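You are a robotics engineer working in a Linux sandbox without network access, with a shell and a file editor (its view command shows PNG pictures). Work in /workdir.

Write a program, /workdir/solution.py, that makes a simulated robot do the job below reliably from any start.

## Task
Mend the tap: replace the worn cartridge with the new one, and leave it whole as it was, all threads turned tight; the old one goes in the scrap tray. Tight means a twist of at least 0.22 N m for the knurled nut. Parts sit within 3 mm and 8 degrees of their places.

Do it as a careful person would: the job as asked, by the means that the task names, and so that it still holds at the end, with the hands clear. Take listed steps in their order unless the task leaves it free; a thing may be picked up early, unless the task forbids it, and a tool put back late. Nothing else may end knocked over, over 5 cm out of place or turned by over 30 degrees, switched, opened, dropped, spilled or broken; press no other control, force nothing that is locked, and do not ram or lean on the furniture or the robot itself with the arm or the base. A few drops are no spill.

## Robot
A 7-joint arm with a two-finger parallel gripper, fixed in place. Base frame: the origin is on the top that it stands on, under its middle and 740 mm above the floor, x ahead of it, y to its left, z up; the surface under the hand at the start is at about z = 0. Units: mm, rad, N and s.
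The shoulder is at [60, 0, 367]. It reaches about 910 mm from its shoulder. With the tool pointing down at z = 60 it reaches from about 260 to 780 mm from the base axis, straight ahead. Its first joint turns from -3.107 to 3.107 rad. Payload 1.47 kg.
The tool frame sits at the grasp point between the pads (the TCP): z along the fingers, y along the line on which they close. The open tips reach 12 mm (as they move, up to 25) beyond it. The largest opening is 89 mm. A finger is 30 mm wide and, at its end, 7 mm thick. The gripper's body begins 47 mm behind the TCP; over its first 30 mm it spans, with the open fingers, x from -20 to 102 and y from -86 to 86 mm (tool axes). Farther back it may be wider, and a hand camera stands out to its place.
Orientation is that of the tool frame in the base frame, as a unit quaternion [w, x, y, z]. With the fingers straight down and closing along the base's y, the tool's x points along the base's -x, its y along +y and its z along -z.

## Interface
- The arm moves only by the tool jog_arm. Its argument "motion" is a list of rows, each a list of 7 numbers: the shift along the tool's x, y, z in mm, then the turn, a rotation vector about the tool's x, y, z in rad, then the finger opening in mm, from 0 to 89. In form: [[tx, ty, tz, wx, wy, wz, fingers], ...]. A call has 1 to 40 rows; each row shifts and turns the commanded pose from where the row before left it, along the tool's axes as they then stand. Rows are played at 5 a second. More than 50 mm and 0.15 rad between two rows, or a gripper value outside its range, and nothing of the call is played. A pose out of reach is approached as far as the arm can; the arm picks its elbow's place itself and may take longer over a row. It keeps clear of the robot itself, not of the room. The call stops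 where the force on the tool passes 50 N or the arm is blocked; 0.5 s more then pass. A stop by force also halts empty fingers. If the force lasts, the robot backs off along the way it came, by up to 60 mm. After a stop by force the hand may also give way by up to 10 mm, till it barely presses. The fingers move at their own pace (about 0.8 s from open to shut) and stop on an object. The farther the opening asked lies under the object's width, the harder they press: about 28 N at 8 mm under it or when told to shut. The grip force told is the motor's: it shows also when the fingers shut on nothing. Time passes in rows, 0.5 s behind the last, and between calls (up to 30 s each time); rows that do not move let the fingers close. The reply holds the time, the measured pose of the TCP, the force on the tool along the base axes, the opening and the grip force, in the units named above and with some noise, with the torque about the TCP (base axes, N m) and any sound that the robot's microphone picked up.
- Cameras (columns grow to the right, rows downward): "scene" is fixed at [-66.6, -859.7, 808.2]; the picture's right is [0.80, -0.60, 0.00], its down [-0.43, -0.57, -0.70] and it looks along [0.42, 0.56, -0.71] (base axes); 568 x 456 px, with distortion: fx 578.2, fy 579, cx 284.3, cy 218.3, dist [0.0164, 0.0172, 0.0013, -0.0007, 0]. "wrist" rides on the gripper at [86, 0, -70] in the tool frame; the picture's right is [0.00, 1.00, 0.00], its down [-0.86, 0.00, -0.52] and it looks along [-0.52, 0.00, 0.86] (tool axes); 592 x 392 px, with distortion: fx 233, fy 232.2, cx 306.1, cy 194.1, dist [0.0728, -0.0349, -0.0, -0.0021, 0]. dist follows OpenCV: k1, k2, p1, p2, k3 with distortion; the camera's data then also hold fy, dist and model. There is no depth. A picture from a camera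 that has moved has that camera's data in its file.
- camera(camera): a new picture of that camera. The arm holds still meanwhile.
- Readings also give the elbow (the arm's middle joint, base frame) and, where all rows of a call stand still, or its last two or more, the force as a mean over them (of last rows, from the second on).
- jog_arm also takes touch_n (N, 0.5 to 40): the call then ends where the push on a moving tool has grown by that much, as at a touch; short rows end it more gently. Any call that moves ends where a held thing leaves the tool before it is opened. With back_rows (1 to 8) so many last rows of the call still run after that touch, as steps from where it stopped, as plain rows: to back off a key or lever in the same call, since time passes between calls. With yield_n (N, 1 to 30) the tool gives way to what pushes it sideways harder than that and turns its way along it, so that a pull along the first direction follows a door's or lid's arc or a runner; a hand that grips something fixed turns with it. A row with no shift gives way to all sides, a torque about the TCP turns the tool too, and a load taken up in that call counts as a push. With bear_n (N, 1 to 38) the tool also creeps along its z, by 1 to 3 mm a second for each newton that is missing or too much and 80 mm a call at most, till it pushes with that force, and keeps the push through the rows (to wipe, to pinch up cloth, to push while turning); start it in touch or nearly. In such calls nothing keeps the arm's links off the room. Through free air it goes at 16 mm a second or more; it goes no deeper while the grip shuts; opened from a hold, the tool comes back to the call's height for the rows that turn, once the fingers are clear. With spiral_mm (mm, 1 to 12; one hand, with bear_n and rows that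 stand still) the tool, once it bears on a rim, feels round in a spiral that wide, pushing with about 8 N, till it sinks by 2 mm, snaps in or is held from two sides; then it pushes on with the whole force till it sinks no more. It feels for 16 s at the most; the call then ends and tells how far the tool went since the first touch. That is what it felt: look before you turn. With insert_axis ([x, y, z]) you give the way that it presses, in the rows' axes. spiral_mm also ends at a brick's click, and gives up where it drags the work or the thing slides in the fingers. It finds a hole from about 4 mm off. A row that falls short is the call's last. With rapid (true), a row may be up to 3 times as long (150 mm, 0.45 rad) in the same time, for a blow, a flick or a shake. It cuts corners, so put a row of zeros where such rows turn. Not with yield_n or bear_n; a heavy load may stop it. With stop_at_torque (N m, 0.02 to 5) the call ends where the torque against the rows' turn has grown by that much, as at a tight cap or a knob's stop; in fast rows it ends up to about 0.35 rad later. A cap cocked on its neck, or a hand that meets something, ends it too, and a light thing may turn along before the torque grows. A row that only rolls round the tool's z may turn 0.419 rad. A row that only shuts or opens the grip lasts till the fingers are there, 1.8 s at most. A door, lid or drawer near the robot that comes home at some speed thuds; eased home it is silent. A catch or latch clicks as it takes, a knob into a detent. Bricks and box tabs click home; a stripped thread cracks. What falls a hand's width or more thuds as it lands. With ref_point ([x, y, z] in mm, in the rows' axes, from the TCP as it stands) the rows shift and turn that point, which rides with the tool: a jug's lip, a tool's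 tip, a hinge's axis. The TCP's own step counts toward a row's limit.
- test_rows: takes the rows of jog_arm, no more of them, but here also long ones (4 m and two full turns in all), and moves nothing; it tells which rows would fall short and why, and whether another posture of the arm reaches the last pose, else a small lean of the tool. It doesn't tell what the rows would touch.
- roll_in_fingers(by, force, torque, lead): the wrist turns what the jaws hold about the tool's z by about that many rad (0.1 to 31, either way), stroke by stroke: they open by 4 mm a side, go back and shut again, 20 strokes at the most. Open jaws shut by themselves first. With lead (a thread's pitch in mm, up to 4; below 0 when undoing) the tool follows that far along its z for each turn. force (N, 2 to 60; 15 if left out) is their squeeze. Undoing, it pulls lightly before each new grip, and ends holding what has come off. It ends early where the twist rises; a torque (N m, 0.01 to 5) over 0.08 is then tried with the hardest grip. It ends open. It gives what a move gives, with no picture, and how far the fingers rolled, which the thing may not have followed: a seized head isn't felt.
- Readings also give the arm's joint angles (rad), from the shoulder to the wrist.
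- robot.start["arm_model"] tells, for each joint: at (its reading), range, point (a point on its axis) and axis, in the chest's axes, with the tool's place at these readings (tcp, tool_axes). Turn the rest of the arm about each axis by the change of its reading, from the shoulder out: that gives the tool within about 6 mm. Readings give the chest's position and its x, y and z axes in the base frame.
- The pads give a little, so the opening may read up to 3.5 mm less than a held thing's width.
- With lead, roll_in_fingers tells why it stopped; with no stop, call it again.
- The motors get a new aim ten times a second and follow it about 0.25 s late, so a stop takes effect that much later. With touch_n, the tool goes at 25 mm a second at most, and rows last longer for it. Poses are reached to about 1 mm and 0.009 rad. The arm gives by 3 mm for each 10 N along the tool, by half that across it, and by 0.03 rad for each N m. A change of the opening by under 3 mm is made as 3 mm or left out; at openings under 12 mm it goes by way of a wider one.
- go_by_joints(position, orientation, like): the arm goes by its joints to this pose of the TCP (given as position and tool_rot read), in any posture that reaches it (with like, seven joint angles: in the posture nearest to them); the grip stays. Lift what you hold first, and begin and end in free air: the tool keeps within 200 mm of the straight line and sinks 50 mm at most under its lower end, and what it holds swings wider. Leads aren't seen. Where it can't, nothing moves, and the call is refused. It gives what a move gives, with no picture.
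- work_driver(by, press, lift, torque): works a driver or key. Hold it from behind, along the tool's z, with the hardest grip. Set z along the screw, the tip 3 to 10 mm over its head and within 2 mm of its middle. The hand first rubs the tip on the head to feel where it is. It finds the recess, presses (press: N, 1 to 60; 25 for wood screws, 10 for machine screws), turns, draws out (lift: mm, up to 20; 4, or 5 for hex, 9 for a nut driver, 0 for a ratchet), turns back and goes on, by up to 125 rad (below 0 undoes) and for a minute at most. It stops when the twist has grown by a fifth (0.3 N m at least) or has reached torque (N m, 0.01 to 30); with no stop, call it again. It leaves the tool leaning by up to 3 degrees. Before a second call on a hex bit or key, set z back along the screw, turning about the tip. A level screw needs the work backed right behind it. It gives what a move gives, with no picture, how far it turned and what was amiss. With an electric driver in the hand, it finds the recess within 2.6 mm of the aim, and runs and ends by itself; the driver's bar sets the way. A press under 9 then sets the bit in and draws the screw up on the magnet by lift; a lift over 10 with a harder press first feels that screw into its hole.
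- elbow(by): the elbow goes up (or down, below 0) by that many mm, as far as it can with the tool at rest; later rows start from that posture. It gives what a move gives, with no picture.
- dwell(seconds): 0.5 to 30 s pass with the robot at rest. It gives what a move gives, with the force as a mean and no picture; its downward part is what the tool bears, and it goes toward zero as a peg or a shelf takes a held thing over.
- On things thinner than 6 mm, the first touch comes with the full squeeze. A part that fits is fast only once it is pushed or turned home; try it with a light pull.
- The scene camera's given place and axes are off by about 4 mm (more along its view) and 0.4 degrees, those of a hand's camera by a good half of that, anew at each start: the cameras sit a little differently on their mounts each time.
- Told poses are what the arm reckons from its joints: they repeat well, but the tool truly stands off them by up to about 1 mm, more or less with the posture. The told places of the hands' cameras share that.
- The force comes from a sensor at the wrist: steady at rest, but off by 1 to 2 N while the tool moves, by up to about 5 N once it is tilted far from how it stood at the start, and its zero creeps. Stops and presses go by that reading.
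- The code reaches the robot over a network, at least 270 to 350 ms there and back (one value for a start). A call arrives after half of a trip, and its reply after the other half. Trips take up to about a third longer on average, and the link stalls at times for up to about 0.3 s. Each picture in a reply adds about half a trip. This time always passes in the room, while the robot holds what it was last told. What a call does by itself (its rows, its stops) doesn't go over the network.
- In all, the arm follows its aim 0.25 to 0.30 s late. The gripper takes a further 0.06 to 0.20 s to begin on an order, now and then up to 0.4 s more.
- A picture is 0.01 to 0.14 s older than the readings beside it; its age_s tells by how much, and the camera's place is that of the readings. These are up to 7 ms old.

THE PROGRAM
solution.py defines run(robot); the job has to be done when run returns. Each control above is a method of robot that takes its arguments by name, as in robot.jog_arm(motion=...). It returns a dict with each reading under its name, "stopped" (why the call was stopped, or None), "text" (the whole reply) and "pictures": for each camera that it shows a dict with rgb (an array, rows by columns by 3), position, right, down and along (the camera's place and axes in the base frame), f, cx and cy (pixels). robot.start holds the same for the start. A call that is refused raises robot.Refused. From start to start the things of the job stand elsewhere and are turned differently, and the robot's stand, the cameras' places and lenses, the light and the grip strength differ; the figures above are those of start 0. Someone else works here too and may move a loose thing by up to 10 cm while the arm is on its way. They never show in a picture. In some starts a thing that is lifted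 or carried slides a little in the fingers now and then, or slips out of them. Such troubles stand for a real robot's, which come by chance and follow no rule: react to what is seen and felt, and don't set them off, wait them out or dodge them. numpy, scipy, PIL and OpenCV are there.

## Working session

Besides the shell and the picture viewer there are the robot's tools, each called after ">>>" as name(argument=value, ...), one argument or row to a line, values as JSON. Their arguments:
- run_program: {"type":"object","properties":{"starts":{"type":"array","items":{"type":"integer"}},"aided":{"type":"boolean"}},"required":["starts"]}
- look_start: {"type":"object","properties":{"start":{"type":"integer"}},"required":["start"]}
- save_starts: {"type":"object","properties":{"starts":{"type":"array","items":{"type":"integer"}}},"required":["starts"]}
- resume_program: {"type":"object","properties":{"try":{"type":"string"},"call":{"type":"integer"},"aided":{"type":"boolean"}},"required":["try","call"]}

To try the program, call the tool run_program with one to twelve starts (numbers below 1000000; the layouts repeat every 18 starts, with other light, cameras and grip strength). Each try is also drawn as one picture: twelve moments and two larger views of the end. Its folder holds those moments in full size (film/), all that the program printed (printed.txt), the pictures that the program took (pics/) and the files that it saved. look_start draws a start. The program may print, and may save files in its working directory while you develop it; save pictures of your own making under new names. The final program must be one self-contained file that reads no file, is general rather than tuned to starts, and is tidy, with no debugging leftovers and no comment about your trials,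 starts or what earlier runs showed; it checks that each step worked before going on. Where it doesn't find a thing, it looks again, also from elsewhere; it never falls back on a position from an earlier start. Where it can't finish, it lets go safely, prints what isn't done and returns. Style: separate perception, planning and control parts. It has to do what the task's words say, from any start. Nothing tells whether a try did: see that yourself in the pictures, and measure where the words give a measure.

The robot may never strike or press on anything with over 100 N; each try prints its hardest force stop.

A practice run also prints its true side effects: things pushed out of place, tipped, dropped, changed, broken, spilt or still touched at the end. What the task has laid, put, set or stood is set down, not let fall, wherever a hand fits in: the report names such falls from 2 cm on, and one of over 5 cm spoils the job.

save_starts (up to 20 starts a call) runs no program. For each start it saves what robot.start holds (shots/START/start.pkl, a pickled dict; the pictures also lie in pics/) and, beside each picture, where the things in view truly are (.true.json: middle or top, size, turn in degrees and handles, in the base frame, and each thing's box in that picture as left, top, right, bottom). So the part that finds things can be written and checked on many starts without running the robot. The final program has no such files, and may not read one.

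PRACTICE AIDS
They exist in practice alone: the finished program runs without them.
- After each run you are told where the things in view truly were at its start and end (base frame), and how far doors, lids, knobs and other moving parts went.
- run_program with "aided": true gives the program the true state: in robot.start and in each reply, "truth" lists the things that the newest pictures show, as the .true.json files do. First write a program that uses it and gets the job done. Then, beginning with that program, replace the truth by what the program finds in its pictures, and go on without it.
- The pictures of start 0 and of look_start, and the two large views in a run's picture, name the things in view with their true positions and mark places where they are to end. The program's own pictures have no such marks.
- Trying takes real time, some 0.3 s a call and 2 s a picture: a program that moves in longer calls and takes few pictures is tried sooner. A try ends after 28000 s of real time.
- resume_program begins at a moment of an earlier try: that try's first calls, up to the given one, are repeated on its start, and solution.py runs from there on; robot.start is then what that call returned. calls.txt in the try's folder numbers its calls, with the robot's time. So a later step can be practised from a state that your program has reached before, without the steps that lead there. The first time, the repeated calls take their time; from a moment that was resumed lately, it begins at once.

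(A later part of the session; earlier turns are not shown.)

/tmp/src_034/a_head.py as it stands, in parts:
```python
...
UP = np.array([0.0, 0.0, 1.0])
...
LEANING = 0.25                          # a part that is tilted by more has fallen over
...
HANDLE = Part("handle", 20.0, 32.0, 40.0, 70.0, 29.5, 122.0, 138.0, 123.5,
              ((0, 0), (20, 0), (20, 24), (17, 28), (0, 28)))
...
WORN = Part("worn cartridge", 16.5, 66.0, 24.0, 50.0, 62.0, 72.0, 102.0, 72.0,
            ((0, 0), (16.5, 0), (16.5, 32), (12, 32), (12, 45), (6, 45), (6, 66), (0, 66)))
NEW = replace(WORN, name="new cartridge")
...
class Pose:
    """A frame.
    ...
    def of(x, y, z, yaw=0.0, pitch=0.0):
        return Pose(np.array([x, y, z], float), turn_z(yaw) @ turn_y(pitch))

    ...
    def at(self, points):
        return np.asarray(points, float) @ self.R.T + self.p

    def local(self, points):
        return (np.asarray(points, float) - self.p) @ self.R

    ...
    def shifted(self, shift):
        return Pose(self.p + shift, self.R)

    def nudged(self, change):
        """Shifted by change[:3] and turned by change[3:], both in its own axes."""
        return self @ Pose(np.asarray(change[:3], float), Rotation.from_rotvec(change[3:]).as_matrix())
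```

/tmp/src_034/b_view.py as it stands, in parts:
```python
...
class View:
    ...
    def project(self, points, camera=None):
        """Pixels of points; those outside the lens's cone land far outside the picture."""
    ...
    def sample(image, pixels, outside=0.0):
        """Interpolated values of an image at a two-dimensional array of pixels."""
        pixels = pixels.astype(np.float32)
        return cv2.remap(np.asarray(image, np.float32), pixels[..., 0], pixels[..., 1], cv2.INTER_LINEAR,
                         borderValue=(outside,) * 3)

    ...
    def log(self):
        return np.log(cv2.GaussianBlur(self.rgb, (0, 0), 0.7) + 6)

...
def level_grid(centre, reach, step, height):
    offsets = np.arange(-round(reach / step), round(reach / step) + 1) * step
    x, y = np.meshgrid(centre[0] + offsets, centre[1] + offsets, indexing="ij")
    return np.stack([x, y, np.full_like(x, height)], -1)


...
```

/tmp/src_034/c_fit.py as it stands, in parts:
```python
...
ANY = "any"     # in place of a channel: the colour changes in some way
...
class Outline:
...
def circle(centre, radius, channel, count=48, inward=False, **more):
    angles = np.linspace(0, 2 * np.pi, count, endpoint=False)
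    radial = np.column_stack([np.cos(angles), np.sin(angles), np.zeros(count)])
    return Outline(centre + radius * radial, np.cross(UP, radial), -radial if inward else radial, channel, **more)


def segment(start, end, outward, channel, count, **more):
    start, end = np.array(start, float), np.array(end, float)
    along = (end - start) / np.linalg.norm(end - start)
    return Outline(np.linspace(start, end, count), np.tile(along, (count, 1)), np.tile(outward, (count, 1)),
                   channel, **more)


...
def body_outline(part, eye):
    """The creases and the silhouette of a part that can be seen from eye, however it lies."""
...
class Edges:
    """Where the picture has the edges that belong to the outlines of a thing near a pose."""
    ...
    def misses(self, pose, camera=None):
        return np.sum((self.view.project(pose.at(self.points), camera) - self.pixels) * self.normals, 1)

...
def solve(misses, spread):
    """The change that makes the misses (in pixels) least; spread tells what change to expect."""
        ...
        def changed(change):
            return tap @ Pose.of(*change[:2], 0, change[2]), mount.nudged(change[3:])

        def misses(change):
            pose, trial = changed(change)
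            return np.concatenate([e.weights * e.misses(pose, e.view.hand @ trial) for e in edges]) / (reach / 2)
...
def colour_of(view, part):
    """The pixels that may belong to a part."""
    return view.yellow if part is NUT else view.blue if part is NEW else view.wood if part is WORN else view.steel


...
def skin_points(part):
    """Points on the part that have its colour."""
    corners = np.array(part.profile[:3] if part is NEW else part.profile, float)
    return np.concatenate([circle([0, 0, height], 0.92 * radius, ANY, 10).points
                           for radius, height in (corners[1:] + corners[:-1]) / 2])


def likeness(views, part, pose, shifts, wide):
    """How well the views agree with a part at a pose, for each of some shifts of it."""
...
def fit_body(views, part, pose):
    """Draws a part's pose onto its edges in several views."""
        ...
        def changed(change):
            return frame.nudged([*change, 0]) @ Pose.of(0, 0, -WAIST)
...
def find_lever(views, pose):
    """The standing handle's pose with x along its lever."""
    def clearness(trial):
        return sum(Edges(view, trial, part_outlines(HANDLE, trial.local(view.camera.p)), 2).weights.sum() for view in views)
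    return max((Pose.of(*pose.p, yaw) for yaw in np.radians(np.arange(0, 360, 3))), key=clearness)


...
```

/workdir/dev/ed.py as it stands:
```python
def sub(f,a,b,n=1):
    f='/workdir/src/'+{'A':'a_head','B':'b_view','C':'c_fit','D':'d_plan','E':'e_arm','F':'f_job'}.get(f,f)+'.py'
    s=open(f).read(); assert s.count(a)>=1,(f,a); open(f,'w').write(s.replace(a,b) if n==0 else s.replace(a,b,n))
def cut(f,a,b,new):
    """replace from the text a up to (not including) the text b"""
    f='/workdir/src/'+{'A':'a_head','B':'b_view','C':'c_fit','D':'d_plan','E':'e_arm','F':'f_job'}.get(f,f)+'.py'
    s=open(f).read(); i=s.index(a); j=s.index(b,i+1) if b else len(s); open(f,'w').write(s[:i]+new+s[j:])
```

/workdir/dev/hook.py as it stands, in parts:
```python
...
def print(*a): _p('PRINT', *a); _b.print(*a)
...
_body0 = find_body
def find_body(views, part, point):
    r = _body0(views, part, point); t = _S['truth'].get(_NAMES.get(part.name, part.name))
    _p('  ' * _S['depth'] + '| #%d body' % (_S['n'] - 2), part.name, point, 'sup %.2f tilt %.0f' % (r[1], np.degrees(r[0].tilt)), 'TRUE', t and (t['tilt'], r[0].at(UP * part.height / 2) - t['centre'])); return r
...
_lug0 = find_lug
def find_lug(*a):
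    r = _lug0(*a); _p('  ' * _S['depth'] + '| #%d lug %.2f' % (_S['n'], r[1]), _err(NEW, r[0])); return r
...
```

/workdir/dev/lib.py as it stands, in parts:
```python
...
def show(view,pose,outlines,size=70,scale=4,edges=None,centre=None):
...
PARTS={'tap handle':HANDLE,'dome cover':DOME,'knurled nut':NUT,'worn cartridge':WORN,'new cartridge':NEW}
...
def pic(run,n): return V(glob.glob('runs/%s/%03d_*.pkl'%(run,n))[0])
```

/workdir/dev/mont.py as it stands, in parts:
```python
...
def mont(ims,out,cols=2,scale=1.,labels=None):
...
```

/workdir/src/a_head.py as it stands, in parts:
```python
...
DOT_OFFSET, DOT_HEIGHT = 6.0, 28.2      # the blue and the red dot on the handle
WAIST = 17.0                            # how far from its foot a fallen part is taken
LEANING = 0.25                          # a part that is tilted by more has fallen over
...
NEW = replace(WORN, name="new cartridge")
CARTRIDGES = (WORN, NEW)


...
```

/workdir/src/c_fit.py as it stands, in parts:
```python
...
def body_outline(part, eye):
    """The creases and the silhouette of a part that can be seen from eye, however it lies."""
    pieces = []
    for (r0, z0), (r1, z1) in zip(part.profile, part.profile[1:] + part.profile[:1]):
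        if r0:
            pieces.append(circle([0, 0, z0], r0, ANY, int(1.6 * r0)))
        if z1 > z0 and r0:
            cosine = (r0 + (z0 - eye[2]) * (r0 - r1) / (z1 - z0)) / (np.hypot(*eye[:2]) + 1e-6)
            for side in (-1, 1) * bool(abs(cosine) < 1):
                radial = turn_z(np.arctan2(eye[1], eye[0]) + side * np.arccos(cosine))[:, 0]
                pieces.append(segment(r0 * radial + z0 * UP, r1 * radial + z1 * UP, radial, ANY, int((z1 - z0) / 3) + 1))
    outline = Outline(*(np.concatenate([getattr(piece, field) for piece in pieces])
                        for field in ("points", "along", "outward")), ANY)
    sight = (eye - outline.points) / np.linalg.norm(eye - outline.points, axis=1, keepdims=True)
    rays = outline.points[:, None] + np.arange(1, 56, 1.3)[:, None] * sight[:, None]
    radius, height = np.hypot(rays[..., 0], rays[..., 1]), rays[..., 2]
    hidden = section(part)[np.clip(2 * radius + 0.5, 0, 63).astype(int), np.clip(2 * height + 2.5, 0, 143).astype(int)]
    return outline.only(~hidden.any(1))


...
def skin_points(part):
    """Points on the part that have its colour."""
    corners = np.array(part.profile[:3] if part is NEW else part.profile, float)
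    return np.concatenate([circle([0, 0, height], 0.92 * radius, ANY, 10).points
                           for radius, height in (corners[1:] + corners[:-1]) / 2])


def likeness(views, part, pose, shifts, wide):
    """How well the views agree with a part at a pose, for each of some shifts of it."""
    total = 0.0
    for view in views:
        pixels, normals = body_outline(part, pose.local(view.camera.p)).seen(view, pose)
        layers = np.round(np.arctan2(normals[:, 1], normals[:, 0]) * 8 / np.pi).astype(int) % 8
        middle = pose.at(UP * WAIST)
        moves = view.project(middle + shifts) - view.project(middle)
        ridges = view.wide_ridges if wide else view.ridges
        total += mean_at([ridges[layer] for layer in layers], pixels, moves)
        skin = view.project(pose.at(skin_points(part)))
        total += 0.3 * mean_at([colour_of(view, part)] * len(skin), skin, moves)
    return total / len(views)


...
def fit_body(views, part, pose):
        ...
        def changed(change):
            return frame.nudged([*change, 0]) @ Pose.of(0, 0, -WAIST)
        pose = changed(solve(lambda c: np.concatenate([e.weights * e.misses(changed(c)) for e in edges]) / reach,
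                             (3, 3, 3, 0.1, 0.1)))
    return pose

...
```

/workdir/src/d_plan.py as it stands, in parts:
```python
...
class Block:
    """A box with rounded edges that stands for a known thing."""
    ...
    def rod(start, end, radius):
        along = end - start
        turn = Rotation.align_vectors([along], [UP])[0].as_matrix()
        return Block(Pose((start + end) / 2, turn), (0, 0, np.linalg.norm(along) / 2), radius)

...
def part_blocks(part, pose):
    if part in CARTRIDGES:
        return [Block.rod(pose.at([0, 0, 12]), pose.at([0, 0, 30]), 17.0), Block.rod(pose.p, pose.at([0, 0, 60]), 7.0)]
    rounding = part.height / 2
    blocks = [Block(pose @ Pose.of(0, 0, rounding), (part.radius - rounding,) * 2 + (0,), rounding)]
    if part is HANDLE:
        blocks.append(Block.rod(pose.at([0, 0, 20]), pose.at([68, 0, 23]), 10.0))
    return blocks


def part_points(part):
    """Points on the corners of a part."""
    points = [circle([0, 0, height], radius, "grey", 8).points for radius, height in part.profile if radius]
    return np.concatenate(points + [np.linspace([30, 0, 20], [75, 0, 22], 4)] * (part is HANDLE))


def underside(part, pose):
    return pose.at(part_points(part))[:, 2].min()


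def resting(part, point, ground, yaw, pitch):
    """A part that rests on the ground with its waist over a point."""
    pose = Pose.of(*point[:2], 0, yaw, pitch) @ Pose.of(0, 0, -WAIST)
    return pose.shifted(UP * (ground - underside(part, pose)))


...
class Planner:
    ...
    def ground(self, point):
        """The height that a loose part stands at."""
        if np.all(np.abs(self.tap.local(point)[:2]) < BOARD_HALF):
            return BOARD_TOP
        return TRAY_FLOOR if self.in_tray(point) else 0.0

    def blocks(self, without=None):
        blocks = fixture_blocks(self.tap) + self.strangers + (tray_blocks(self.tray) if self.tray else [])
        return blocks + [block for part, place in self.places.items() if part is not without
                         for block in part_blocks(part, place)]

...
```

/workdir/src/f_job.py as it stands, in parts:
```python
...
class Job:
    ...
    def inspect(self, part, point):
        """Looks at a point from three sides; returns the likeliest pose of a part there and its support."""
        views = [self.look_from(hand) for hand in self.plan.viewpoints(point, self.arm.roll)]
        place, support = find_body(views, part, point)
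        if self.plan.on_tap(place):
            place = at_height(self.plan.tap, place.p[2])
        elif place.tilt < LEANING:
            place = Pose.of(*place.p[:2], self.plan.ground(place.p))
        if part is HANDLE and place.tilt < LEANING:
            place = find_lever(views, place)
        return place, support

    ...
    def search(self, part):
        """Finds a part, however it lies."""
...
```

View /tmp/m.png

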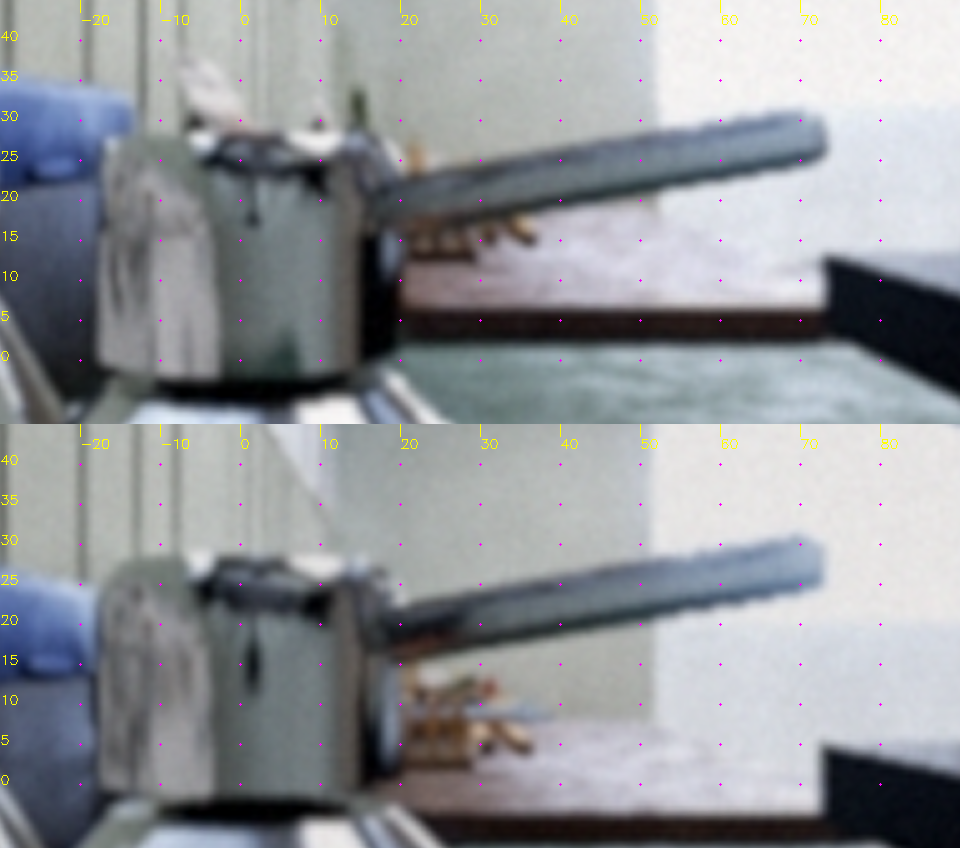

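```bash
cd /workdir && python3 - <<'EOF'
exec(open('/workdir/dev/ed.py').read())
sub('A','''WAIST = 17.0 ''','''LEVER = np.array([[24.0, 0.0, 20.2], [72.0, 0.0, 28.2]])      # the middle line of the handle's lever
LEVER_HALF = np.array([0.0, 8.5, 3.3])
WAIST = 17.0 ''')
sub('A','''CARTRIDGES = (WORN, NEW)
''','''HUB = replace(HANDLE, name="handle without its lever")
CARTRIDGES = (WORN, NEW)
''')
sub('C','''    outline = Outline(*(np.concatenate([getattr''','''    if part is HANDLE:
        corner = LEVER_HALF * np.sign(np.cross(LEVER[1] - LEVER[0], eye - LEVER[0]))
        pieces += [segment(*(LEVER + side), side, ANY, 20) for side in (corner, -corner)]
    outline = Outline(*(np.concatenate([getattr''')
sub('C','''    return np.concatenate([circle([0, 0, height], 0.92 * radius, ANY, 10).points
                           for radius, height in (corners[1:] + corners[:-1]) / 2])
''','''    rings = [circle([0, 0, height], 0.92 * radius, ANY, 10).points for radius, height in (corners[1:] + corners[:-1]) / 2]
    return np.concatenate(rings + [np.linspace(*LEVER, 25)] * (part is HANDLE))
''')
sub('C','''            return frame.nudged([*change, 0]) @ Pose.of(0, 0, -WAIST)
        pose = changed(solve(lambda c: np.concatenate([e.weights * e.misses(changed(c)) for e in edges]) / reach,
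                             (3, 3, 3, 0.1, 0.1)))
''','''            return frame.nudged(change) @ Pose.of(0, 0, -WAIST)
        pose = changed(solve(lambda c: np.concatenate([e.weights * e.misses(changed(c)) for e in edges]) / reach,
                             (3, 3, 3, 0.1, 0.1, 0.1 * (part is HANDLE))))
''')
cut('C','''def find_body(''','''def find_lug(''','''def resting_guesses(views, part, point):
    """The likeliest poses of a round part that stands, lies or leans near a point and a little over it."""
    flat = level_grid((0, 0), 30, 2.0, 0).reshape(-1, 3)
    shifts = np.concatenate([flat + UP * lift for lift in (0, 4, 8, 13, 18, 23)])
    guesses = {}
    for tilt in np.radians([0, 25, 50, 72, 90, 108, 130, 155, 180]):
        for yaw in np.linspace(0, 2 * np.pi, max(round(32 * np.sin(tilt)), 1), endpoint=False):
            pose = resting(part, point, point[2], yaw, tilt)
            scores = likeness(views, part, pose, shifts, wide=True)
            guesses[pose.shifted(shifts[scores.argmax()])] = scores.max() - 0.03 * abs(np.sin(2 * tilt))
    return sorted(guesses, key=guesses.get)[-10:]


def lever_guesses(views, hubs):
    """The likeliest poses of the handle for some poses of its hub, which looks much the same either way up."""
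    hubs = hubs + [hub @ Pose.of(0, 0, HUB.profile[-1][1], 0, np.pi) for hub in hubs]
    guesses = [hub @ Pose.of(0, 0, 0, yaw) for hub in hubs for yaw in np.radians(np.arange(0, 360, 6))]
    guesses = [guess for guess in guesses if underside(HANDLE, guess) > -10]
    return sorted(guesses, key=lambda guess: likeness(views, HANDLE, guess, wide=True)[0])[-10:]


def best_fits(views, part, guesses):
    """The guesses drawn onto the part's edges, the best first."""
    fits = [fit_body(views, part, guess) for guess in guesses]
    return sorted(fits, key=lambda fit: -likeness(views, part, fit)[0])


def find_body(views, part, point):
    """The pose of a part near a point, however it lies, and its support."""
    if part is HANDLE:
        guesses = lever_guesses(views, best_fits(views, HUB, resting_guesses(views, HUB, point))[:3])
    else:
        guesses = resting_guesses(views, part, point)
    pose = best_fits(views, part, guesses)[0]
    support = [Edges(view, pose, [body_outline(part, pose.local(view.camera.p))], 2).support(pose) for view in views]
    colour = [view.sample(colour_of(view, part), view.project(pose.at(skin_points(part)))[None]) for view in views]
    return pose, np.mean(support) * min(np.mean(colour) / 0.6, 1)


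''')
sub('C','''def likeness(views, part, pose, shifts, wide):''','''def likeness(views, part, pose, shifts=np.zeros((1, 3)), wide=False):''')
sub('D','''        blocks.append(Block.rod(pose.at([0, 0, 20]), pose.at([68, 0, 23]), 10.0))''','''        blocks.append(Block.rod(*pose.at(LEVER - [5, 0, 1]), 9.0))''')
sub('D','''[np.linspace([30, 0, 20], [75, 0, 22], 4)] * (part is HANDLE))''','''[np.linspace(*LEVER, 4)] * (part is HANDLE))''')
sub('F','''            place = Pose.of(*place.p[:2], self.plan.ground(place.p))
        if part is HANDLE and place.tilt < LEANING:
            place = find_lever(views, place)
''','''            place = Pose.of(*place.p[:2], self.plan.ground(place.p), place.yaw)
''')
EOF
cat dev/t17.py; grep -H "body handle" runs/*/log.txt | cut -c1-170
```

```text
exec(open('dev/lib.py').read())
NAME={v:k for k,v in PARTS.items()}
ims=[]
for a in sys.argv[1:]:
    run,n,part,*more=a.split(':'); part=globals()[part]
    fs=[f for f in sorted(glob.glob('runs/%s/*.pkl'%run)) if int(f.split('/')[-1][:3])>=int(n) and (more or 'shoot' in f or 'inspect' in f)][:int(more[0]) if more else 3]
    vs=[V(f) for f in fs]
    t=[v.truth[NAME[part]] for v in vs if NAME[part] in v.truth][0]
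    t0=time.time(); c=np.array(t['centre'],float)
    q,s=find_body(vs,part,c*[1,1,0]+[9,-7,0])
    print(a,'like %.2f'%s,'tilt %.0f/%d'%(np.degrees(q.tilt),t['tilt']),'err',(q.at(UP*part.height/2)-c).round(1),'under %.1f'%underside(part,q),'%.1fs'%(time.time()-t0))
    print('   ',[round(Edges(v,q,[body_outline(part,q.local(v.camera.p))],2).support(q),2) for v in vs],[round(float(v.sample(colour_of(v,part),v.project(q.at(skin_points(part)))[None]).mean()),2) for v in vs])
    for v in vs[:3]: ims.append(show(v,None,[],42,3,centre=c)); ims[-1]=show(v,q,[body_outline(part,q.local(v.camera.p))],42,3,centre=c)
    while len(ims)%3: ims.append(ims[-1]*0)
mont(ims,'/tmp/m.png',6,1)
runs/032_start101/log.txt:        | #9 body handle [282.1 496.5   0. ] sup 0.20 tilt 90 TRUE (177, array([-250.3,  191.6,   84.3]))
runs/032_start101/log.txt:        | #12 body handle [598.1 312.5   0. ] sup 0.27 tilt 25 TRUE (177, array([126.4, -53.7,  33.8]))
runs/032_start101/log.txt:        | #16 body handle [278.1 348.5   0. ] sup 0.15 tilt 94 TRUE (177, array([-253.2,   46.8,   84.4]))
runs/032_start101/log.txt:        | #19 body handle [502.1 324.5   0. ] sup 0.65 tilt 177 TRUE (177, array([ 21. , -18.5,  -1.5]))
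runs/032_start101/log.txt:            | #87 body handle [237.5 444.5   0. ] sup 0.16 tilt 89 TRUE (90, array([-208.4,  137.3,   82.7]))
runs/032_start101/log.txt:            | #90 body handle [261.5 496.5   0. ] sup 0.27 tilt 88 TRUE (90, array([-189.3,  190.4,   73.4]))
runs/032_start101/log.txt:            | #94 body handle [433.5 332.5   0. ] sup 0.38 tilt 24 TRUE (90, array([ 10.7, -23.2,   8.6]))
runs/032_start101/log.txt:            | #97 body handle [205.5 332.5   0. ] sup 0.16 tilt 90 TRUE (90, array([-244. ,  -37.2,   83. ]))
runs/032_start101/log.txt:            | #101 body handle [353.5 316.5   0. ] sup 0.08 tilt 45 TRUE (90, array([-47. ,   7.2,  33.9]))
runs/032_start101/log.txt:            | #104 body handle [575.9 214.8  -0. ] sup 0.39 tilt 91 TRUE (90, array([ 172.6, -153. ,   79.8]))
runs/032_start101/log.txt:            | #107 body handle [449.5 264.5   0. ] sup 0.15 tilt 30 TRUE (90, array([ 22.1, -41.7,   8.1]))
runs/032_start101/log.txt:            | #111 body handle [447.4 158.    0. ] sup 0.21 tilt 77 TRUE (90, array([  58.9, -206.8,   52.4]))
runs/032_start101/log.txt:            | #114 body handle [567.4 474.    0. ] sup 0.03 tilt 135 TRUE (90, array([179.2, 123.8,  48.1]))
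runs/032_start101/log.txt:            | #118 body handle [121.9 305.7   0. ] sup 0.30 tilt 94 TRUE (90, array([-324.6,  -16.3,   62.4]))
runs/032_start101/log.txt:            | #121 body handle [281.9 521.7   0. ] sup 0.32 tilt 76 TRUE (90, array([-167.1,  215.3,   76.6]))
runs/032_start101/log.txt:            | #125 body handle [541.6 375.2   0. ] sup 0.06 tilt 129 TRUE (90, array([152.9,  46.5,  44.3]))
runs/032_start101/log.txt:            | #128 body handle [317.6 547.2   0. ] sup 0.21 tilt 88 TRUE (90, array([-132.1,  240.9,   68. ]))
runs/032_start101/log.txt:            | #132 body handle [435.8 623.8   0. ] sup 0.18 tilt 90 TRUE (90, array([-13.8, 316.2,  82.9]))
runs/032_start101/log.txt:            | #135 body handle [543.8 255.8   0. ] sup 0.29 tilt 96 TRUE (90, array([ 108.2, -108.3,   70.6]))
runs/032_start101/log.txt:            | #139 body handle [555.8  58.1   0. ] sup 0.38 tilt 111 TRUE (90, array([ 127.9, -252.7,   62.6]))
runs/032_start101/log.txt:            | #142 body handle [403.8 342.1   0. ] sup 0.38 tilt 29 TRUE (90, array([ 11. , -22.9,   7. ]))
runs/032_start101/log.txt:            | #146 body handle [431.  304.3   0. ] sup 0.36 tilt 29 TRUE (90, array([ 10.3, -22.4,   7.4]))
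runs/032_start101/log.txt:            | #149 body handle [331.  576.3   0. ] sup 0.30 tilt 75 TRUE (90, array([-118.2,  268.4,   71.1]))
runs/032_start101/log.txt:            | #153 body handle [251.4 470.    0. ] sup 0.17 tilt 76 TRUE (90, array([-199.5,  162.6,   52.9]))
runs/032_start101/log.txt:            | #156 body handle [919.4  58.    0. ] sup 0.21 tilt 84 TRUE (90, array([ 486.1, -251.8,   62. ]))
runs/032_start101/log.txt:            | #160 body handle [ 85.9 269.7   0. ] sup 0.16 tilt 30 TRUE (90, array([-354.7, -100. ,   10.3]))
runs/032_start101/log.txt:            | #165 body handle [439.8 455.8   0. ] sup 0.12 tilt 132 TRUE (90, array([19.3, 88.6, 69.7]))
runs/032_start101/log.txt:            | #168 body handle [443.8 187.8   0. ] sup 0.11 tilt 135 TRUE (90, array([  45.2, -180.2,   58.8]))
runs/032_start101/log.txt:            | #171 body handle [581.8 173.3  -0. ] sup 0.35 tilt 152 TRUE (90, array([ 145.9, -181.4,   40.4]))
runs/032_start101/log.txt:            | #175 body handle [231.8 338.1   0. ] sup 0.12 tilt 89 TRUE (90, array([-219.1,   28.5,   83. ]))
runs/032_start101/log.txt:            | #178 body handle [323.8 310.1   0. ] sup 0.10 tilt 89 TRUE (90, array([-126.2,    1. ,   82.6]))
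runs/032_start101/log.txt:            | #182 body handle [622.4 232.7   0. ] sup 0.37 tilt 159 TRUE (90, array([ 183.7, -114. ,   22.9]))
runs/032_start101/log.txt:            | #185 body handle [544.3 155.2   0. ] sup 0.42 tilt 72 TRUE (90, array([ 140. , -187.6,   50.4]))
runs/032_start101/log.txt:            | #188 body handle [661.5 271.4   0. ] sup 0.28 tilt 30 TRUE (90, array([231.4, -64.1,  11.4]))
runs/032_start101/log.txt:            | #191 body handle [505.3 116.5   0. ] sup 0.38 tilt 153 TRUE (90, array([  86.6, -211.1,   18.5]))
runs/032_start101/log.txt:            | #194 body handle [583.4 194.  121.5] sup 0.30 tilt 25 TRUE (90, array([ 144.1, -130.5,  128.2]))
runs/032_start101/log.txt:        | #198 body handle [377.5 399.3   0. ] sup 0.18 tilt 55 TRUE (90, array([-55.9,  28.8,  50.2]))
runs/032_start101/log.txt:        | #201 body handle [469.5 183.3   0. ] sup 0.25 tilt 55 TRUE (90, array([  80.5, -186.5,   35.3]))
runs/032_start101/log.txt:        | #204 body handle [451.  316.5  -0. ] sup 0.41 tilt 21 TRUE (90, array([ 10.5, -24.7,   8.3]))
runs/032_start101/log.txt:        | #208 body handle [301.5 327.3   0. ] sup 0.11 tilt 91 TRUE (90, array([-150.8,   17.5,   82.8]))
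runs/032_start101/log.txt:        | #211 body handle [449.5  79.3   0. ] sup 0.23 tilt 157 TRUE (90, array([  61.8, -228. ,   44.3]))
runs/032_start101/log.txt:        | #215 body handle [457.5 231.3   0. ] sup 0.11 tilt 110 TRUE (90, array([  65.6, -138.4,   75.2]))
runs/032_start101/log.txt:        | #218 body handle [545.5 155.3   0. ] sup 0.42 tilt 70 TRUE (90, array([ 141.2, -187.2,   50.8]))
runs/032_start101/log.txt:        | #222 body handle [447.4 158.    0. ] sup 0.20 tilt 153 TRUE (90, array([  57.4, -196.2,   44.2]))
runs/032_start101/log.txt:        | #225 body handle [291.4 510.    0. ] sup 0.23 tilt 73 TRUE (90, array([-159.7,  202.2,   52.3]))
runs/032_start101/log.txt:        | #229 body handle [109.9 293.7   0. ] sup 0.23 tilt 113 TRUE (90, array([-329.3,  -27.9,   71.2]))
runs/032_start101/log.txt:        | #232 body handle [277.9 181.7   0. ] sup 0.09 tilt 91 TRUE (90, array([-172.6, -187.3,   83.2]))
runs/032_start101/log.txt:        | #236 body handle [541.6 371.2   0. ] sup 0.07 tilt 56 TRUE (90, array([149.1,  50.2,  42.1]))
runs/032_start101/log.txt:        | #239 body handle [457.6 371.2   0. ] sup 0.17 tilt 153 TRUE (90, array([ 9.4,  2.8, 20.9]))
runs/032_start101/log.txt:        | #243 body handle [435.8 619.8   0. ] sup 0.18 tilt 91 TRUE (90, array([-14.3, 311.1,  76.2]))
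runs/032_start101/log.txt:        | #246 body handle [543.8 255.8   0. ] sup 0.25 tilt 95 TRUE (90, array([ 108.1, -108.5,   70.1]))
runs/032_start101/log.txt:        | #250 body handle [555.8  58.1   0. ] sup 0.32 tilt 109 TRUE (90, array([ 127.3, -255.1,   68. ]))
runs/032_start101/log.txt:        | #253 body handle [407.8 338.1   0. ] sup 0.38 tilt 6 TRUE (90, array([ 13.4, -27. ,   6.6]))
runs/032_start101/log.txt:        | #257 body handle [331.  576.3   0. ] sup 0.26 tilt 90 TRUE (90, array([-120.7,  270.1,   76.4]))
runs/032_start101/log.txt:        | #261 body handle [919.4  58.    0. ] sup 0.22 tilt 90 TRUE (90, array([ 486.7, -248. ,   72.1]))
runs/032_start101/log.txt:        | #264 body handle [251.4 470.    0. ] sup 0.28 tilt 80 TRUE (90, array([-199.6,  163.4,   52.2]))
runs/032_start101/log.txt:        | #268 body handle [329.9 321.7   0. ] sup 0.07 tilt 88 TRUE (90, array([-118.7,   12.6,   82.6]))
runs/032_start101/log.txt:        | #271 body handle [209.9  89.7   0. ] sup 0.20 tilt 86 TRUE (90, array([-188.8, -266.7,   83.2]))
runs/032_start101/log.txt:        | #275 body handle [965.6 367.2   0. ] sup 0.07 tilt 148 TRUE (90, array([550.9,  57.1,  43.3]))
runs/032_start101/log.txt:        | #278 body handle [573.6 471.2   0. ] sup 0.03 tilt 136 TRUE (90, array([185.3, 118.1,  48.2]))
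runs/032_start101/log.txt:        | #282 body handle [439.8 455.8   0. ] sup 0.05 tilt 94 TRUE (90, array([52.1, 92.2, 80.6]))
runs/032_start101/log.txt:        | #286 body handle [231.8 338.1   0. ] sup 0.16 tilt 89 TRUE (90, array([-218.1,   30.8,   81.9]))
runs/032_start101/log.txt:        | #290 body handle [127.  324.3   0. ] sup 0.26 tilt 178 TRUE (90, array([-321. ,   13.3,   20.6]))
runs/032_start101/log.txt:        | #293 body handle [622.4 232.7   0. ] sup 0.29 tilt 152 TRUE (90, array([ 190.9, -107.4,   22.7]))
runs/032_start101/log.txt:        | #296 body handle [661.5 271.4   0. ] sup 0.29 tilt 33 TRUE (90, array([231.5, -66.2,  14.7]))
runs/032_start101/log.txt:        | #299 body handle [505.3 116.5   0. ] sup 0.32 tilt 172 TRUE (90, array([  88.4, -211.9,    1.4]))
runs/032_start101/log.txt:        | #302 body handle [583.4 194.  121.5] sup 0.30 tilt 23 TRUE (90, array([ 141.8, -133.1,  129.6]))
runs/032_start101/log.txt:        | #306 body handle [379.  399.5   0. ] sup 0.20 tilt 56 TRUE (90, array([-55.8,  29.2,  50.3]))
runs/032_start101/log.txt:        | #309 body handle [471.  183.5   0. ] sup 0.26 tilt 156 TRUE (90, array([  82.5, -186. ,   32.8]))
runs/032_start101/log.txt:        | #312 body handle [603.3 183.    0. ] sup 0.40 tilt 114 TRUE (90, array([ 149.6, -184.5,   59.7]))
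runs/032_start101/log.txt:        | #316 body handle [303.  327.5   0. ] sup 0.11 tilt 88 TRUE (90, array([-149. ,   17.5,   82.2]))
runs/032_start101/log.txt:        | #319 body handle [519.  231.5   0. ] sup 0.25 tilt 131 TRUE (90, array([  86.5, -138.9,   61.7]))
runs/032_start101/log.txt:        | #323 body handle [459.  231.5   0. ] sup 0.15 tilt 93 TRUE (90, array([  67.9, -137.4,   77.1]))
runs/032_start101/log.txt:        | #326 body handle [547.  155.5   0. ] sup 0.40 tilt 155 TRUE (90, array([ 153.9, -183.7,   22.4]))
runs/032_start101/log.txt:        | #330 body handle [443.4 158.    0. ] sup 0.21 tilt 106 TRUE (90, array([  53.7, -156.6,   79.5]))
runs/032_start101/log.txt:        | #333 body handle [571.4 474.    0. ] sup 0.04 tilt 137 TRUE (90, array([183.3, 122.1,  50. ]))
runs/032_start101/log.txt:        | #337 body handle [121.9 313.7   0. ] sup 0.29 tilt 146 TRUE (90, array([-324.9,   -0.8,   30.8]))
runs/032_start101/log.txt:        | #340 body handle [261.9 489.7   0. ] sup 0.28 tilt 174 TRUE (90, array([-190.3,  181.2,   -4. ]))
runs/032_start101/log.txt:        | #344 body handle [541.6 375.2   0. ] sup 0.09 tilt 54 TRUE (90, array([150.8,  56.2,  35.9]))
runs/032_start101/log.txt:        | #347 body handle [685.6 487.2   0. ] sup 0.19 tilt 88 TRUE (90, array([235.1, 163.9,  75.8]))
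runs/032_start101/log.txt:        | #351 body handle [439.8 619.8   0. ] sup 0.19 tilt 108 TRUE (90, array([-10.3, 312.7,  79. ]))
runs/032_start101/log.txt:        | #354 body handle [543.8 255.8   0. ] sup 0.24 tilt 89 TRUE (90, array([ 117.7, -109.6,   74.9]))
runs/032_start101/log.txt:        | #358 body handle [555.8  58.1   0. ] sup 0.32 tilt 108 TRUE (90, array([ 125.4, -254.7,   67.1]))
runs/032_start101/log.txt:        | #361 body handle [431.8 330.1   0. ] sup 0.40 tilt 6 TRUE (90, array([ 11. , -25. ,   6.5]))
runs/032_start101/log.txt:        | #365 body handle [431.  300.3   0. ] sup 0.44 tilt 24 TRUE (90, array([ 11.6, -24. ,   7.8]))
runs/032_start101/log.txt:        | #368 body handle [331.  576.3   0. ] sup 0.28 tilt 76 TRUE (90, array([-119. ,  268.6,   72.1]))
runs/032_start101/log.txt:        | #372 body handle [931.4  54.    0. ] sup 0.17 tilt 167 TRUE (90, array([ 530.5, -250.1,  -10.2]))
runs/032_start101/log.txt:        | #376 body handle [ 85.9 269.7   0. ] sup 0.20 tilt 179 TRUE (90, array([-366.7,  -93.7,   -4.9]))
runs/032_start101/log.txt:        | #380 body handle [965.6 367.2   0. ] sup 0.07 tilt 48 TRUE (90, array([544.8,  54.5,  40. ]))
runs/032_start101/log.txt:        | #384 body handle [435.8 459.8   0. ] sup 0.06 tilt 90 TRUE (90, array([45.7, 96.2, 82.3]))
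runs/032_start101/log.txt:        | #388 body handle [231.8 338.1   0. ] sup 0.16 tilt 86 TRUE (90, array([-218.6,   30.9,   82.4]))
runs/032_start101/log.txt:        | #391 body handle [323.8 310.1   0. ] sup 0.11 tilt 86 TRUE (90, array([-126.8,    2.8,   81.7]))
runs/032_start101/log.txt:        | #395 body handle [622.4 232.7   0. ] sup 0.39 tilt 157 TRUE (90, array([ 183.7, -113.6,   23.1]))
runs/032_start101/log.txt:        | #398 body handle [661.5 271.4   0. ] sup 0.29 tilt 32 TRUE (90, array([230.1, -65.6,  12.4]))
runs/032_start101/log.txt:        | #401 body handle [505.3 116.5   0. ] sup 0.42 tilt 152 TRUE (90, array([  87. , -210.5,   19.4]))
runs/032_start101/log.txt:        | #404 body handle [583.4 194.  121.5] sup 0.26 tilt 177 TRUE (90, array([ 152.5, -133.4,  118.3]))
runs/032_start101/log.txt:        | #408 body handle [421.9 308.2   0. ] sup 0.39 tilt 164 TRUE (90, array([ 13.4, -24.2,   1.2]))
runs/032_start101/log.txt:        | #411 body handle [329.9 340.2   0. ] sup 0.11 tilt 90 TRUE (90, array([-118.5,   32.4,   81. ]))
runs/032_start101/log.txt:        | #415 body handle [189.9 364.2   0. ] sup 0.18 tilt 86 TRUE (90, array([-261.2,   54.3,   83.5]))
runs/032_start101/log.txt:        | #418 body handle [429.9 336.2   0. ] sup 0.43 tilt 26 TRUE (90, array([  9. , -24.6,   7.5]))
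runs/032_start101/log.txt:        | #422 body handle [517.4 223.5  -0. ] sup 0.39 tilt 73 TRUE (90, array([ 106.8, -142.6,   54.1]))
runs/032_start101/log.txt:        | #426 body handle [567.4 482.    0. ] sup 0.02 tilt 96 TRUE (90, array([166. , 113.7,  60.2]))
runs/032_start101/log.txt:        | #429 body handle [291.4 510.    0. ] sup 0.21 tilt 73 TRUE (90, array([-161. ,  202.5,   52.4]))
runs/032_start101/log.txt:        | #433 body handle [109.9 293.7   0. ] sup 0.34 tilt 86 TRUE (90, array([-342.1,  -13.5,   68.3]))
runs/032_start101/log.txt:        | #436 body handle [261.9 489.7   0. ] sup 0.28 tilt 176 TRUE (90, array([-190.3,  182.2,   -3.9]))
runs/032_start101/log.txt:        | #440 body handle [541.6 379.2   0. ] sup 0.05 tilt 55 TRUE (90, array([149.2,  51.2,  40.5]))
runs/032_start101/log.txt:        | #443 body handle [481.6 719.2   0. ] sup 0.21 tilt 128 TRUE (90, array([ 30.6, 371.8,  48.5]))
runs/032_start101/log.txt:        | #447 body handle [699.8 335.8   0. ] sup 0.20 tilt 109 TRUE (90, array([274. , -33.9,  79.5]))
runs/032_start101/log.txt:        | #450 body handle [543.8 255.8   0. ] sup 0.29 tilt 88 TRUE (90, array([ 115. , -108.7,   63. ]))
runs/032_start101/log.txt:        | #454 body handle [555.8  58.1   0. ] sup 0.31 tilt 109 TRUE (90, array([ 125.5, -253.9,   68.3]))
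runs/032_start101/log.txt:        | #458 body handle [331.  576.3   0. ] sup 0.29 tilt 73 TRUE (90, array([-118.9,  268.6,   71.1]))
runs/032_start101/log.txt:        | #462 body handle [943.4  58.    0. ] sup 0.18 tilt 113 TRUE (90, array([ 550.4, -249.4,   56.4]))
runs/032_start101/log.txt:        | #466 body handle [205.9 101.7   0. ] sup 0.13 tilt 94 TRUE (90, array([-230.6, -205.6,   82.3]))
runs/032_start101/log.txt:        | #470 body handle [965.6 367.2   0. ] sup 0.07 tilt 132 TRUE (90, array([516.8,  52.1,  48.6]))
runs/032_start101/log.txt:        | #474 body handle [435.8 459.8   0. ] sup 0.05 tilt 91 TRUE (90, array([46.9, 96.6, 83.3]))
runs/032_start101/log.txt:        | #477 body handle [443.8 191.8   0. ] sup 0.09 tilt 95 TRUE (90, array([  52.5, -149.9,   81.7]))
runs/032_start101/log.txt:        | #481 body handle [223.8 342.1   0. ] sup 0.12 tilt 90 TRUE (90, array([-224.3,   33.6,   83. ]))
runs/032_start101/log.txt:        | #484 body handle [323.8 310.1   0. ] sup 0.09 tilt 91 TRUE (90, array([-127.6,   -0.4,   82. ]))
runs/032_start101/log.txt:        | #488 body handle [127.  324.3   0. ] sup 0.28 tilt 172 TRUE (90, array([-325.4,   11.1,    1.9]))
runs/032_start101/log.txt:        | #491 body handle [622.4 232.7   0. ] sup 0.34 tilt 159 TRUE (90, array([ 183. , -114.2,   23. ]))
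runs/032_start101/log.txt:        | #494 body handle [544.3 155.2   0. ] sup 0.42 tilt 156 TRUE (90, array([ 118.8, -174.8,   23.7]))
runs/032_start101/log.txt:        | #497 body handle [661.5 271.4   0. ] sup 0.28 tilt 27 TRUE (90, array([229.1, -65.8,  11.5]))
runs/032_start101/log.txt:        | #500 body handle [505.3 116.5   0. ] sup 0.38 tilt 154 TRUE (90, array([  85.9, -210.9,   18.3]))
runs/032_start101/log.txt:        | #503 body handle [583.4 194.  121.5] sup 0.29 tilt 24 TRUE (90, array([ 143. , -130.7,  128.3]))
runs/032_start101/log.txt:        | #507 body handle [418.6 300.7   0. ] sup 0.39 tilt 26 TRUE (90, array([  2.1, -26.8,   6.9]))
runs/032_start101/log.txt:        | #510 body handle [326.6 328.7   0. ] sup 0.08 tilt 89 TRUE (90, array([-122. ,   28.3,   81.5]))
runs/032_start101/log.txt:        | #514 body handle [182.6 348.7   0. ] sup 0.14 tilt 96 TRUE (90, array([-269.6,   49.8,   66.7]))
runs/032_start101/log.txt:        | #517 body handle [406.6 356.7   0. ] sup 0.27 tilt 18 TRUE (90, array([-2.4, -3.9, 14.1]))
runs/032_start101/log.txt:        | #522 body handle [443.4 166.    0. ] sup 0.13 tilt 93 TRUE (90, array([  52.1, -149.3,   81.4]))
runs/032_start101/log.txt:        | #525 body handle [291.4 510.    0. ] sup 0.19 tilt 89 TRUE (90, array([-157.6,  210.9,   72. ]))
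runs/032_start101/log.txt:        | #528 body handle [445.  304.3  -0. ] sup 0.37 tilt 29 TRUE (90, array([  1.1, -26.3,   6.7]))
runs/032_start101/log.txt:        | #532 body handle [109.9 297.7   0. ] sup 0.39 tilt 85 TRUE (90, array([-341.2,   -3.6,   75.8]))
runs/032_start101/log.txt:        | #535 body handle [261.9 493.7   0. ] sup 0.21 tilt 89 TRUE (90, array([-188.7,  195.9,   72.6]))
runs/032_start101/log.txt:        | #539 body handle [541.6 375.2   0. ] sup 0.07 tilt 148 TRUE (90, array([150.9,  63.1,  23.2]))
runs/032_start101/log.txt:        | #542 body handle [321.6 547.2   0. ] sup 0.24 tilt 90 TRUE (90, array([-129.1,  248.9,   78.3]))
runs/032_start101/log.txt:        | #546 body handle [435.8 623.8   0. ] sup 0.20 tilt 90 TRUE (90, array([-13.8, 322.5,  81.3]))
runs/032_start101/log.txt:        | #549 body handle [543.8 255.8   0. ] sup 0.29 tilt 87 TRUE (90, array([ 107.6, -104.1,   67.3]))
runs/032_start101/log.txt:        | #553 body handle [555.8  58.1   0. ] sup 0.32 tilt 110 TRUE (90, array([ 121.5, -302.7,   78.6]))
runs/032_start101/log.txt:        | #556 body handle [383.8 330.1   0. ] sup 0.35 tilt 27 TRUE (90, array([ -5.7, -24.1,   8.8]))
runs/032_start101/log.txt:        | #560 body handle [331.  576.3   0. ] sup 0.25 tilt 87 TRUE (90, array([-118.8,  276.5,   71.6]))
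runs/032_start101/log.txt:        | #563 body handle [562.9 188.2  -0. ] sup 0.36 tilt 75 TRUE (90, array([ 136.3, -170.5,   52.1]))
runs/032_start101/log.txt:        | #567 body handle [931.4  58.    0. ] sup 0.15 tilt 168 TRUE (90, array([ 529.8, -242.5,  -10.5]))
runs/032_start101/log.txt:        | #572 body handle [965.6 367.2   0. ] sup 0.07 tilt 49 TRUE (90, array([550.4,  64.5,  38.2]))
runs/032_start101/log.txt:        | #575 body handle [573.6 471.2   0. ] sup 0.09 tilt 51 TRUE (90, array([177.2, 109.7,  45.3]))
runs/032_start101/log.txt:        | #579 body handle [439.8 455.8   0. ] sup 0.09 tilt 87 TRUE (90, array([ 50.4, 100.7,  81. ]))
runs/032_start101/log.txt:        | #582 body handle [598.4 194.6   0. ] sup 0.33 tilt 176 TRUE (90, array([ 167.6, -132.9,   -7.3]))
runs/032_start101/log.txt:        | #586 body handle [223.8 338.1   0. ] sup 0.14 tilt 90 TRUE (90, array([-225.4,   37.2,   83.5]))
runs/032_start101/log.txt:        | #590 body handle [127.  324.3   0. ] sup 0.33 tilt 169 TRUE (90, array([-324. ,   17.2,    3. ]))
runs/032_start101/log.txt:        | #593 body handle [622.4 232.7   0. ] sup 0.39 tilt 156 TRUE (90, array([ 182.4, -106.3,   23.1]))
runs/032_start101/log.txt:        | #596 body handle [544.3 155.2   0. ] sup 0.37 tilt 71 TRUE (90, array([ 140.9, -177.7,   50.5]))
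runs/032_start101/log.txt:        | #599 body handle [661.5 271.4   0. ] sup 0.32 tilt 30 TRUE (90, array([231. , -58.3,  13.1]))
runs/032_start101/log.txt:        | #602 body handle [505.3 116.5   0. ] sup 0.36 tilt 154 TRUE (90, array([  87.2, -202.6,   18.3]))
runs/032_start101/log.txt:        | #605 body handle [583.4 194.  121.5] sup 0.28 tilt 24 TRUE (90, array([ 144.2, -123. ,  128.4]))
runs/032_start103/log.txt:        | #9 body handle [285.8   4.    0. ] sup 0.67 tilt 178 TRUE (177, array([26.5, -6.3, -1. ]))
runs/032_start105/log.txt:        | #9 body handle [247.8 509.8  -0. ] sup 0.57 tilt 1 TRUE (0, array([ 17.1, -22.5,  -0.1]))
runs/034_start212/log.txt:            | #52 body handle [326.3 194.1   0. ] sup 0.07 tilt 106 TRUE (0, array([-49.2,  48.8,  82.1]))
runs/034_start212/log.txt:            | #55 body handle [430.3 118.1   0. ] sup 0.70 tilt 2 TRUE (0, array([27.1,  5. , -0.6]))
runs/034_start214/log.txt:        | #55 body handle [381.1  95.6   0. ] sup 0.20 tilt 29 TRUE (177, array([  8.7, -11.2,  12.7]))
runs/034_start214/log.txt:        | #58 body handle [ 361.1 -244.4    0. ] sup 0.12 tilt 110 TRUE (177, array([  46. , -313.5,   77.3]))
runs/034_start214/log.txt:        | #61 body handle [397.7 -49.5   0. ] sup 0.41 tilt 55 TRUE (177, array([  80.1, -165.3,   47.4]))
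runs/034_start214/log.txt:        | #65 body handle [321.1 139.6   0. ] sup 0.72 tilt 178 TRUE (177, array([-15.8,  21.6,  -1.7]))
runs/034_start214/log.txt:        | #69 body handle [322.9 120.1   0. ] sup 0.75 tilt 178 TRUE (177, array([-15.3,  21.9,  -1.5]))
runs/034_start214/log.txt:        | #73 body handle [323.5 120.3   0. ] sup 0.76 tilt 178 TRUE (177, array([-15.5,  21.8,  -1.7]))
runs/034_start214/log.txt:        | #77 body handle [323.4 120.3   0. ] sup 0.76 tilt 178 TRUE (177, array([-15.6,  21.8,  -1.8]))
runs/037_start218/log.txt:            | #51 body handle [243.8 314.9  -0. ] sup 0.58 tilt 0 TRUE (0, array([ 18.2, -20.8,  -0.6]))
```

```bash
cd /workdir && cat > dev/t20.py <<'EOF'
exec(open('dev/lib.py').read())
NAME={v:k for k,v in PARTS.items()}
ims=[]
for a in sys.argv[1:]:
    run,n=a.split(':'); n=int(n)
    ln=[l for l in open(f'runs/{run}/log.txt') if f'#{n} body' in l][0]
    m=re.search(r'body (.*?) \[(.*?)\]',ln); part=[p for p in NAME if p.name==m[1]][0]; point=np.array(m[2].split(),float)
    vs=[pic(run,k) for k in range(n,n+3)]
    t=[v.truth[NAME[part]] for v in vs if NAME[part] in v.truth]; t=t[0] if t else dict(centre=[0,0,0],tilt=-1,yaw=0)
    t0=time.time(); c=np.array(t['centre'],float)
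    q,s=find_body(vs,part,point)
    print(a,'sup %.2f'%s,'tilt %.0f/%d'%(np.degrees(q.tilt),t['tilt']),'err',(q.at([27.5*(part is HANDLE),0,part.height/2])-c).round(1),'under %.1f'%underside(part,q),'%.1fs'%(time.time()-t0),
      [round(float(Edges(v,q,[body_outline(part,q.local(v.camera.p))],2).support(q)),2) for v in vs])
    for v in vs: ims.append(show(v,q,[body_outline(part,q.local(v.camera.p))],70,3,centre=c if t['tilt']>=0 and np.linalg.norm(c-point)<80 else point))
mont(ims,'/tmp/m.png',3 if len(ims)<10 else 6,1 if len(ims)<10 else 0.6)
EOF
cat dev/mont.py; python3 dev/t20.py 032_start101:94 032_start101:142 032_start101:408 032_start101:19 032_start103:9 032_start105:9 034_start212:55 034_start214:65 037_start218:51 034_start214:61;  python3 dev/t20.py 032_start101:94 032_start101:142 032_start101:408 >/dev/null
```

```text
import sys,pickle,numpy as np,cv2
def load(f):
    if f.endswith('.pkl'): return pickle.load(open(f,'rb'))['rgb']
    return cv2.imread(f)[:,:,::-1]
def mont(ims,out,cols=2,scale=1.,labels=None):
    ims=[cv2.resize(np.ascontiguousarray(i),None,fx=scale,fy=scale,interpolation=cv2.INTER_CUBIC) for i in ims]
    H=max(i.shape[0] for i in ims);W=max(i.shape[1] for i in ims)
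    rows=(len(ims)+cols-1)//cols
    o=np.zeros((rows*H,cols*W,3),np.uint8)
    for j,i in enumerate(ims):
        o[(j//cols)*H:(j//cols)*H+i.shape[0],(j%cols)*W:(j%cols)*W+i.shape[1]]=i
        if labels: cv2.putText(o,str(labels[j]),((j%cols)*W+3,(j//cols)*H+14),0,0.45,(255,255,0),1,cv2.LINE_AA)
    cv2.imwrite(out,o[:,:,::-1])
if __name__=='__main__':
    out,cols,scale=sys.argv[1],int(sys.argv[2]),float(sys.argv[3])
    fs=sys.argv[4:]
    crop=None
    if fs[0].startswith('c='): crop=list(map(int,fs[0][2:].split(',')));fs=fs[1:]
    ims=[load(f) for f in fs]
    if crop: ims=[i[crop[1]:crop[3],crop[0]:crop[2]] for i in ims]
    mont(ims,out,cols,scale,[f.split('/')[-1] for f in fs])
032_start101:94 sup 0.46 tilt 90/90 err [ 1.  -1.1 -5.6] under -4.3 4.7s [0.53, 0.57, 0.59]
032_start101:142 sup 0.38 tilt 31/90 err [ 5.1  2.  -6.2] under -0.7 4.9s [0.36, 0.51, 0.28]
032_start101:408 sup 0.51 tilt 90/90 err [0.8 0.7 2. ] under -1.2 4.7s [0.47, 0.56, 0.5]
032_start101:19 sup 0.55 tilt 176/177 err [-1.2 -1.7  0.7] under -0.7 4.9s [0.6, 0.47, 0.59]
032_start103:9 sup 0.51 tilt 175/177 err [-0.1 -1.2 -0.4] under -0.2 5.0s [0.55, 0.53, 0.44]
032_start105:9 sup 0.55 tilt 3/0 err [ 0.7 -0.6 -1.5] under -1.2 5.2s [0.46, 0.49, 0.68]
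034_start212:55 sup 0.59 tilt 1/0 err [ 0.1 -0.4 -0.3] under -0.8 5.2s [0.64, 0.65, 0.47]
034_start214:65 sup 0.60 tilt 177/177 err [ 1.1 -0.3 -0.2] under -0.6 5.0s [0.58, 0.67, 0.55]
037_start218:51 sup 0.54 tilt 1/0 err [-0.9 -1.  -0.4] under -0.9 5.0s [0.47, 0.51, 0.64]
034_start214:61 sup 0.40 tilt 68/177 err [  81.  -182.5   36.2] under 21.4 4.9s [0.34, 0.46, 0.4]
```

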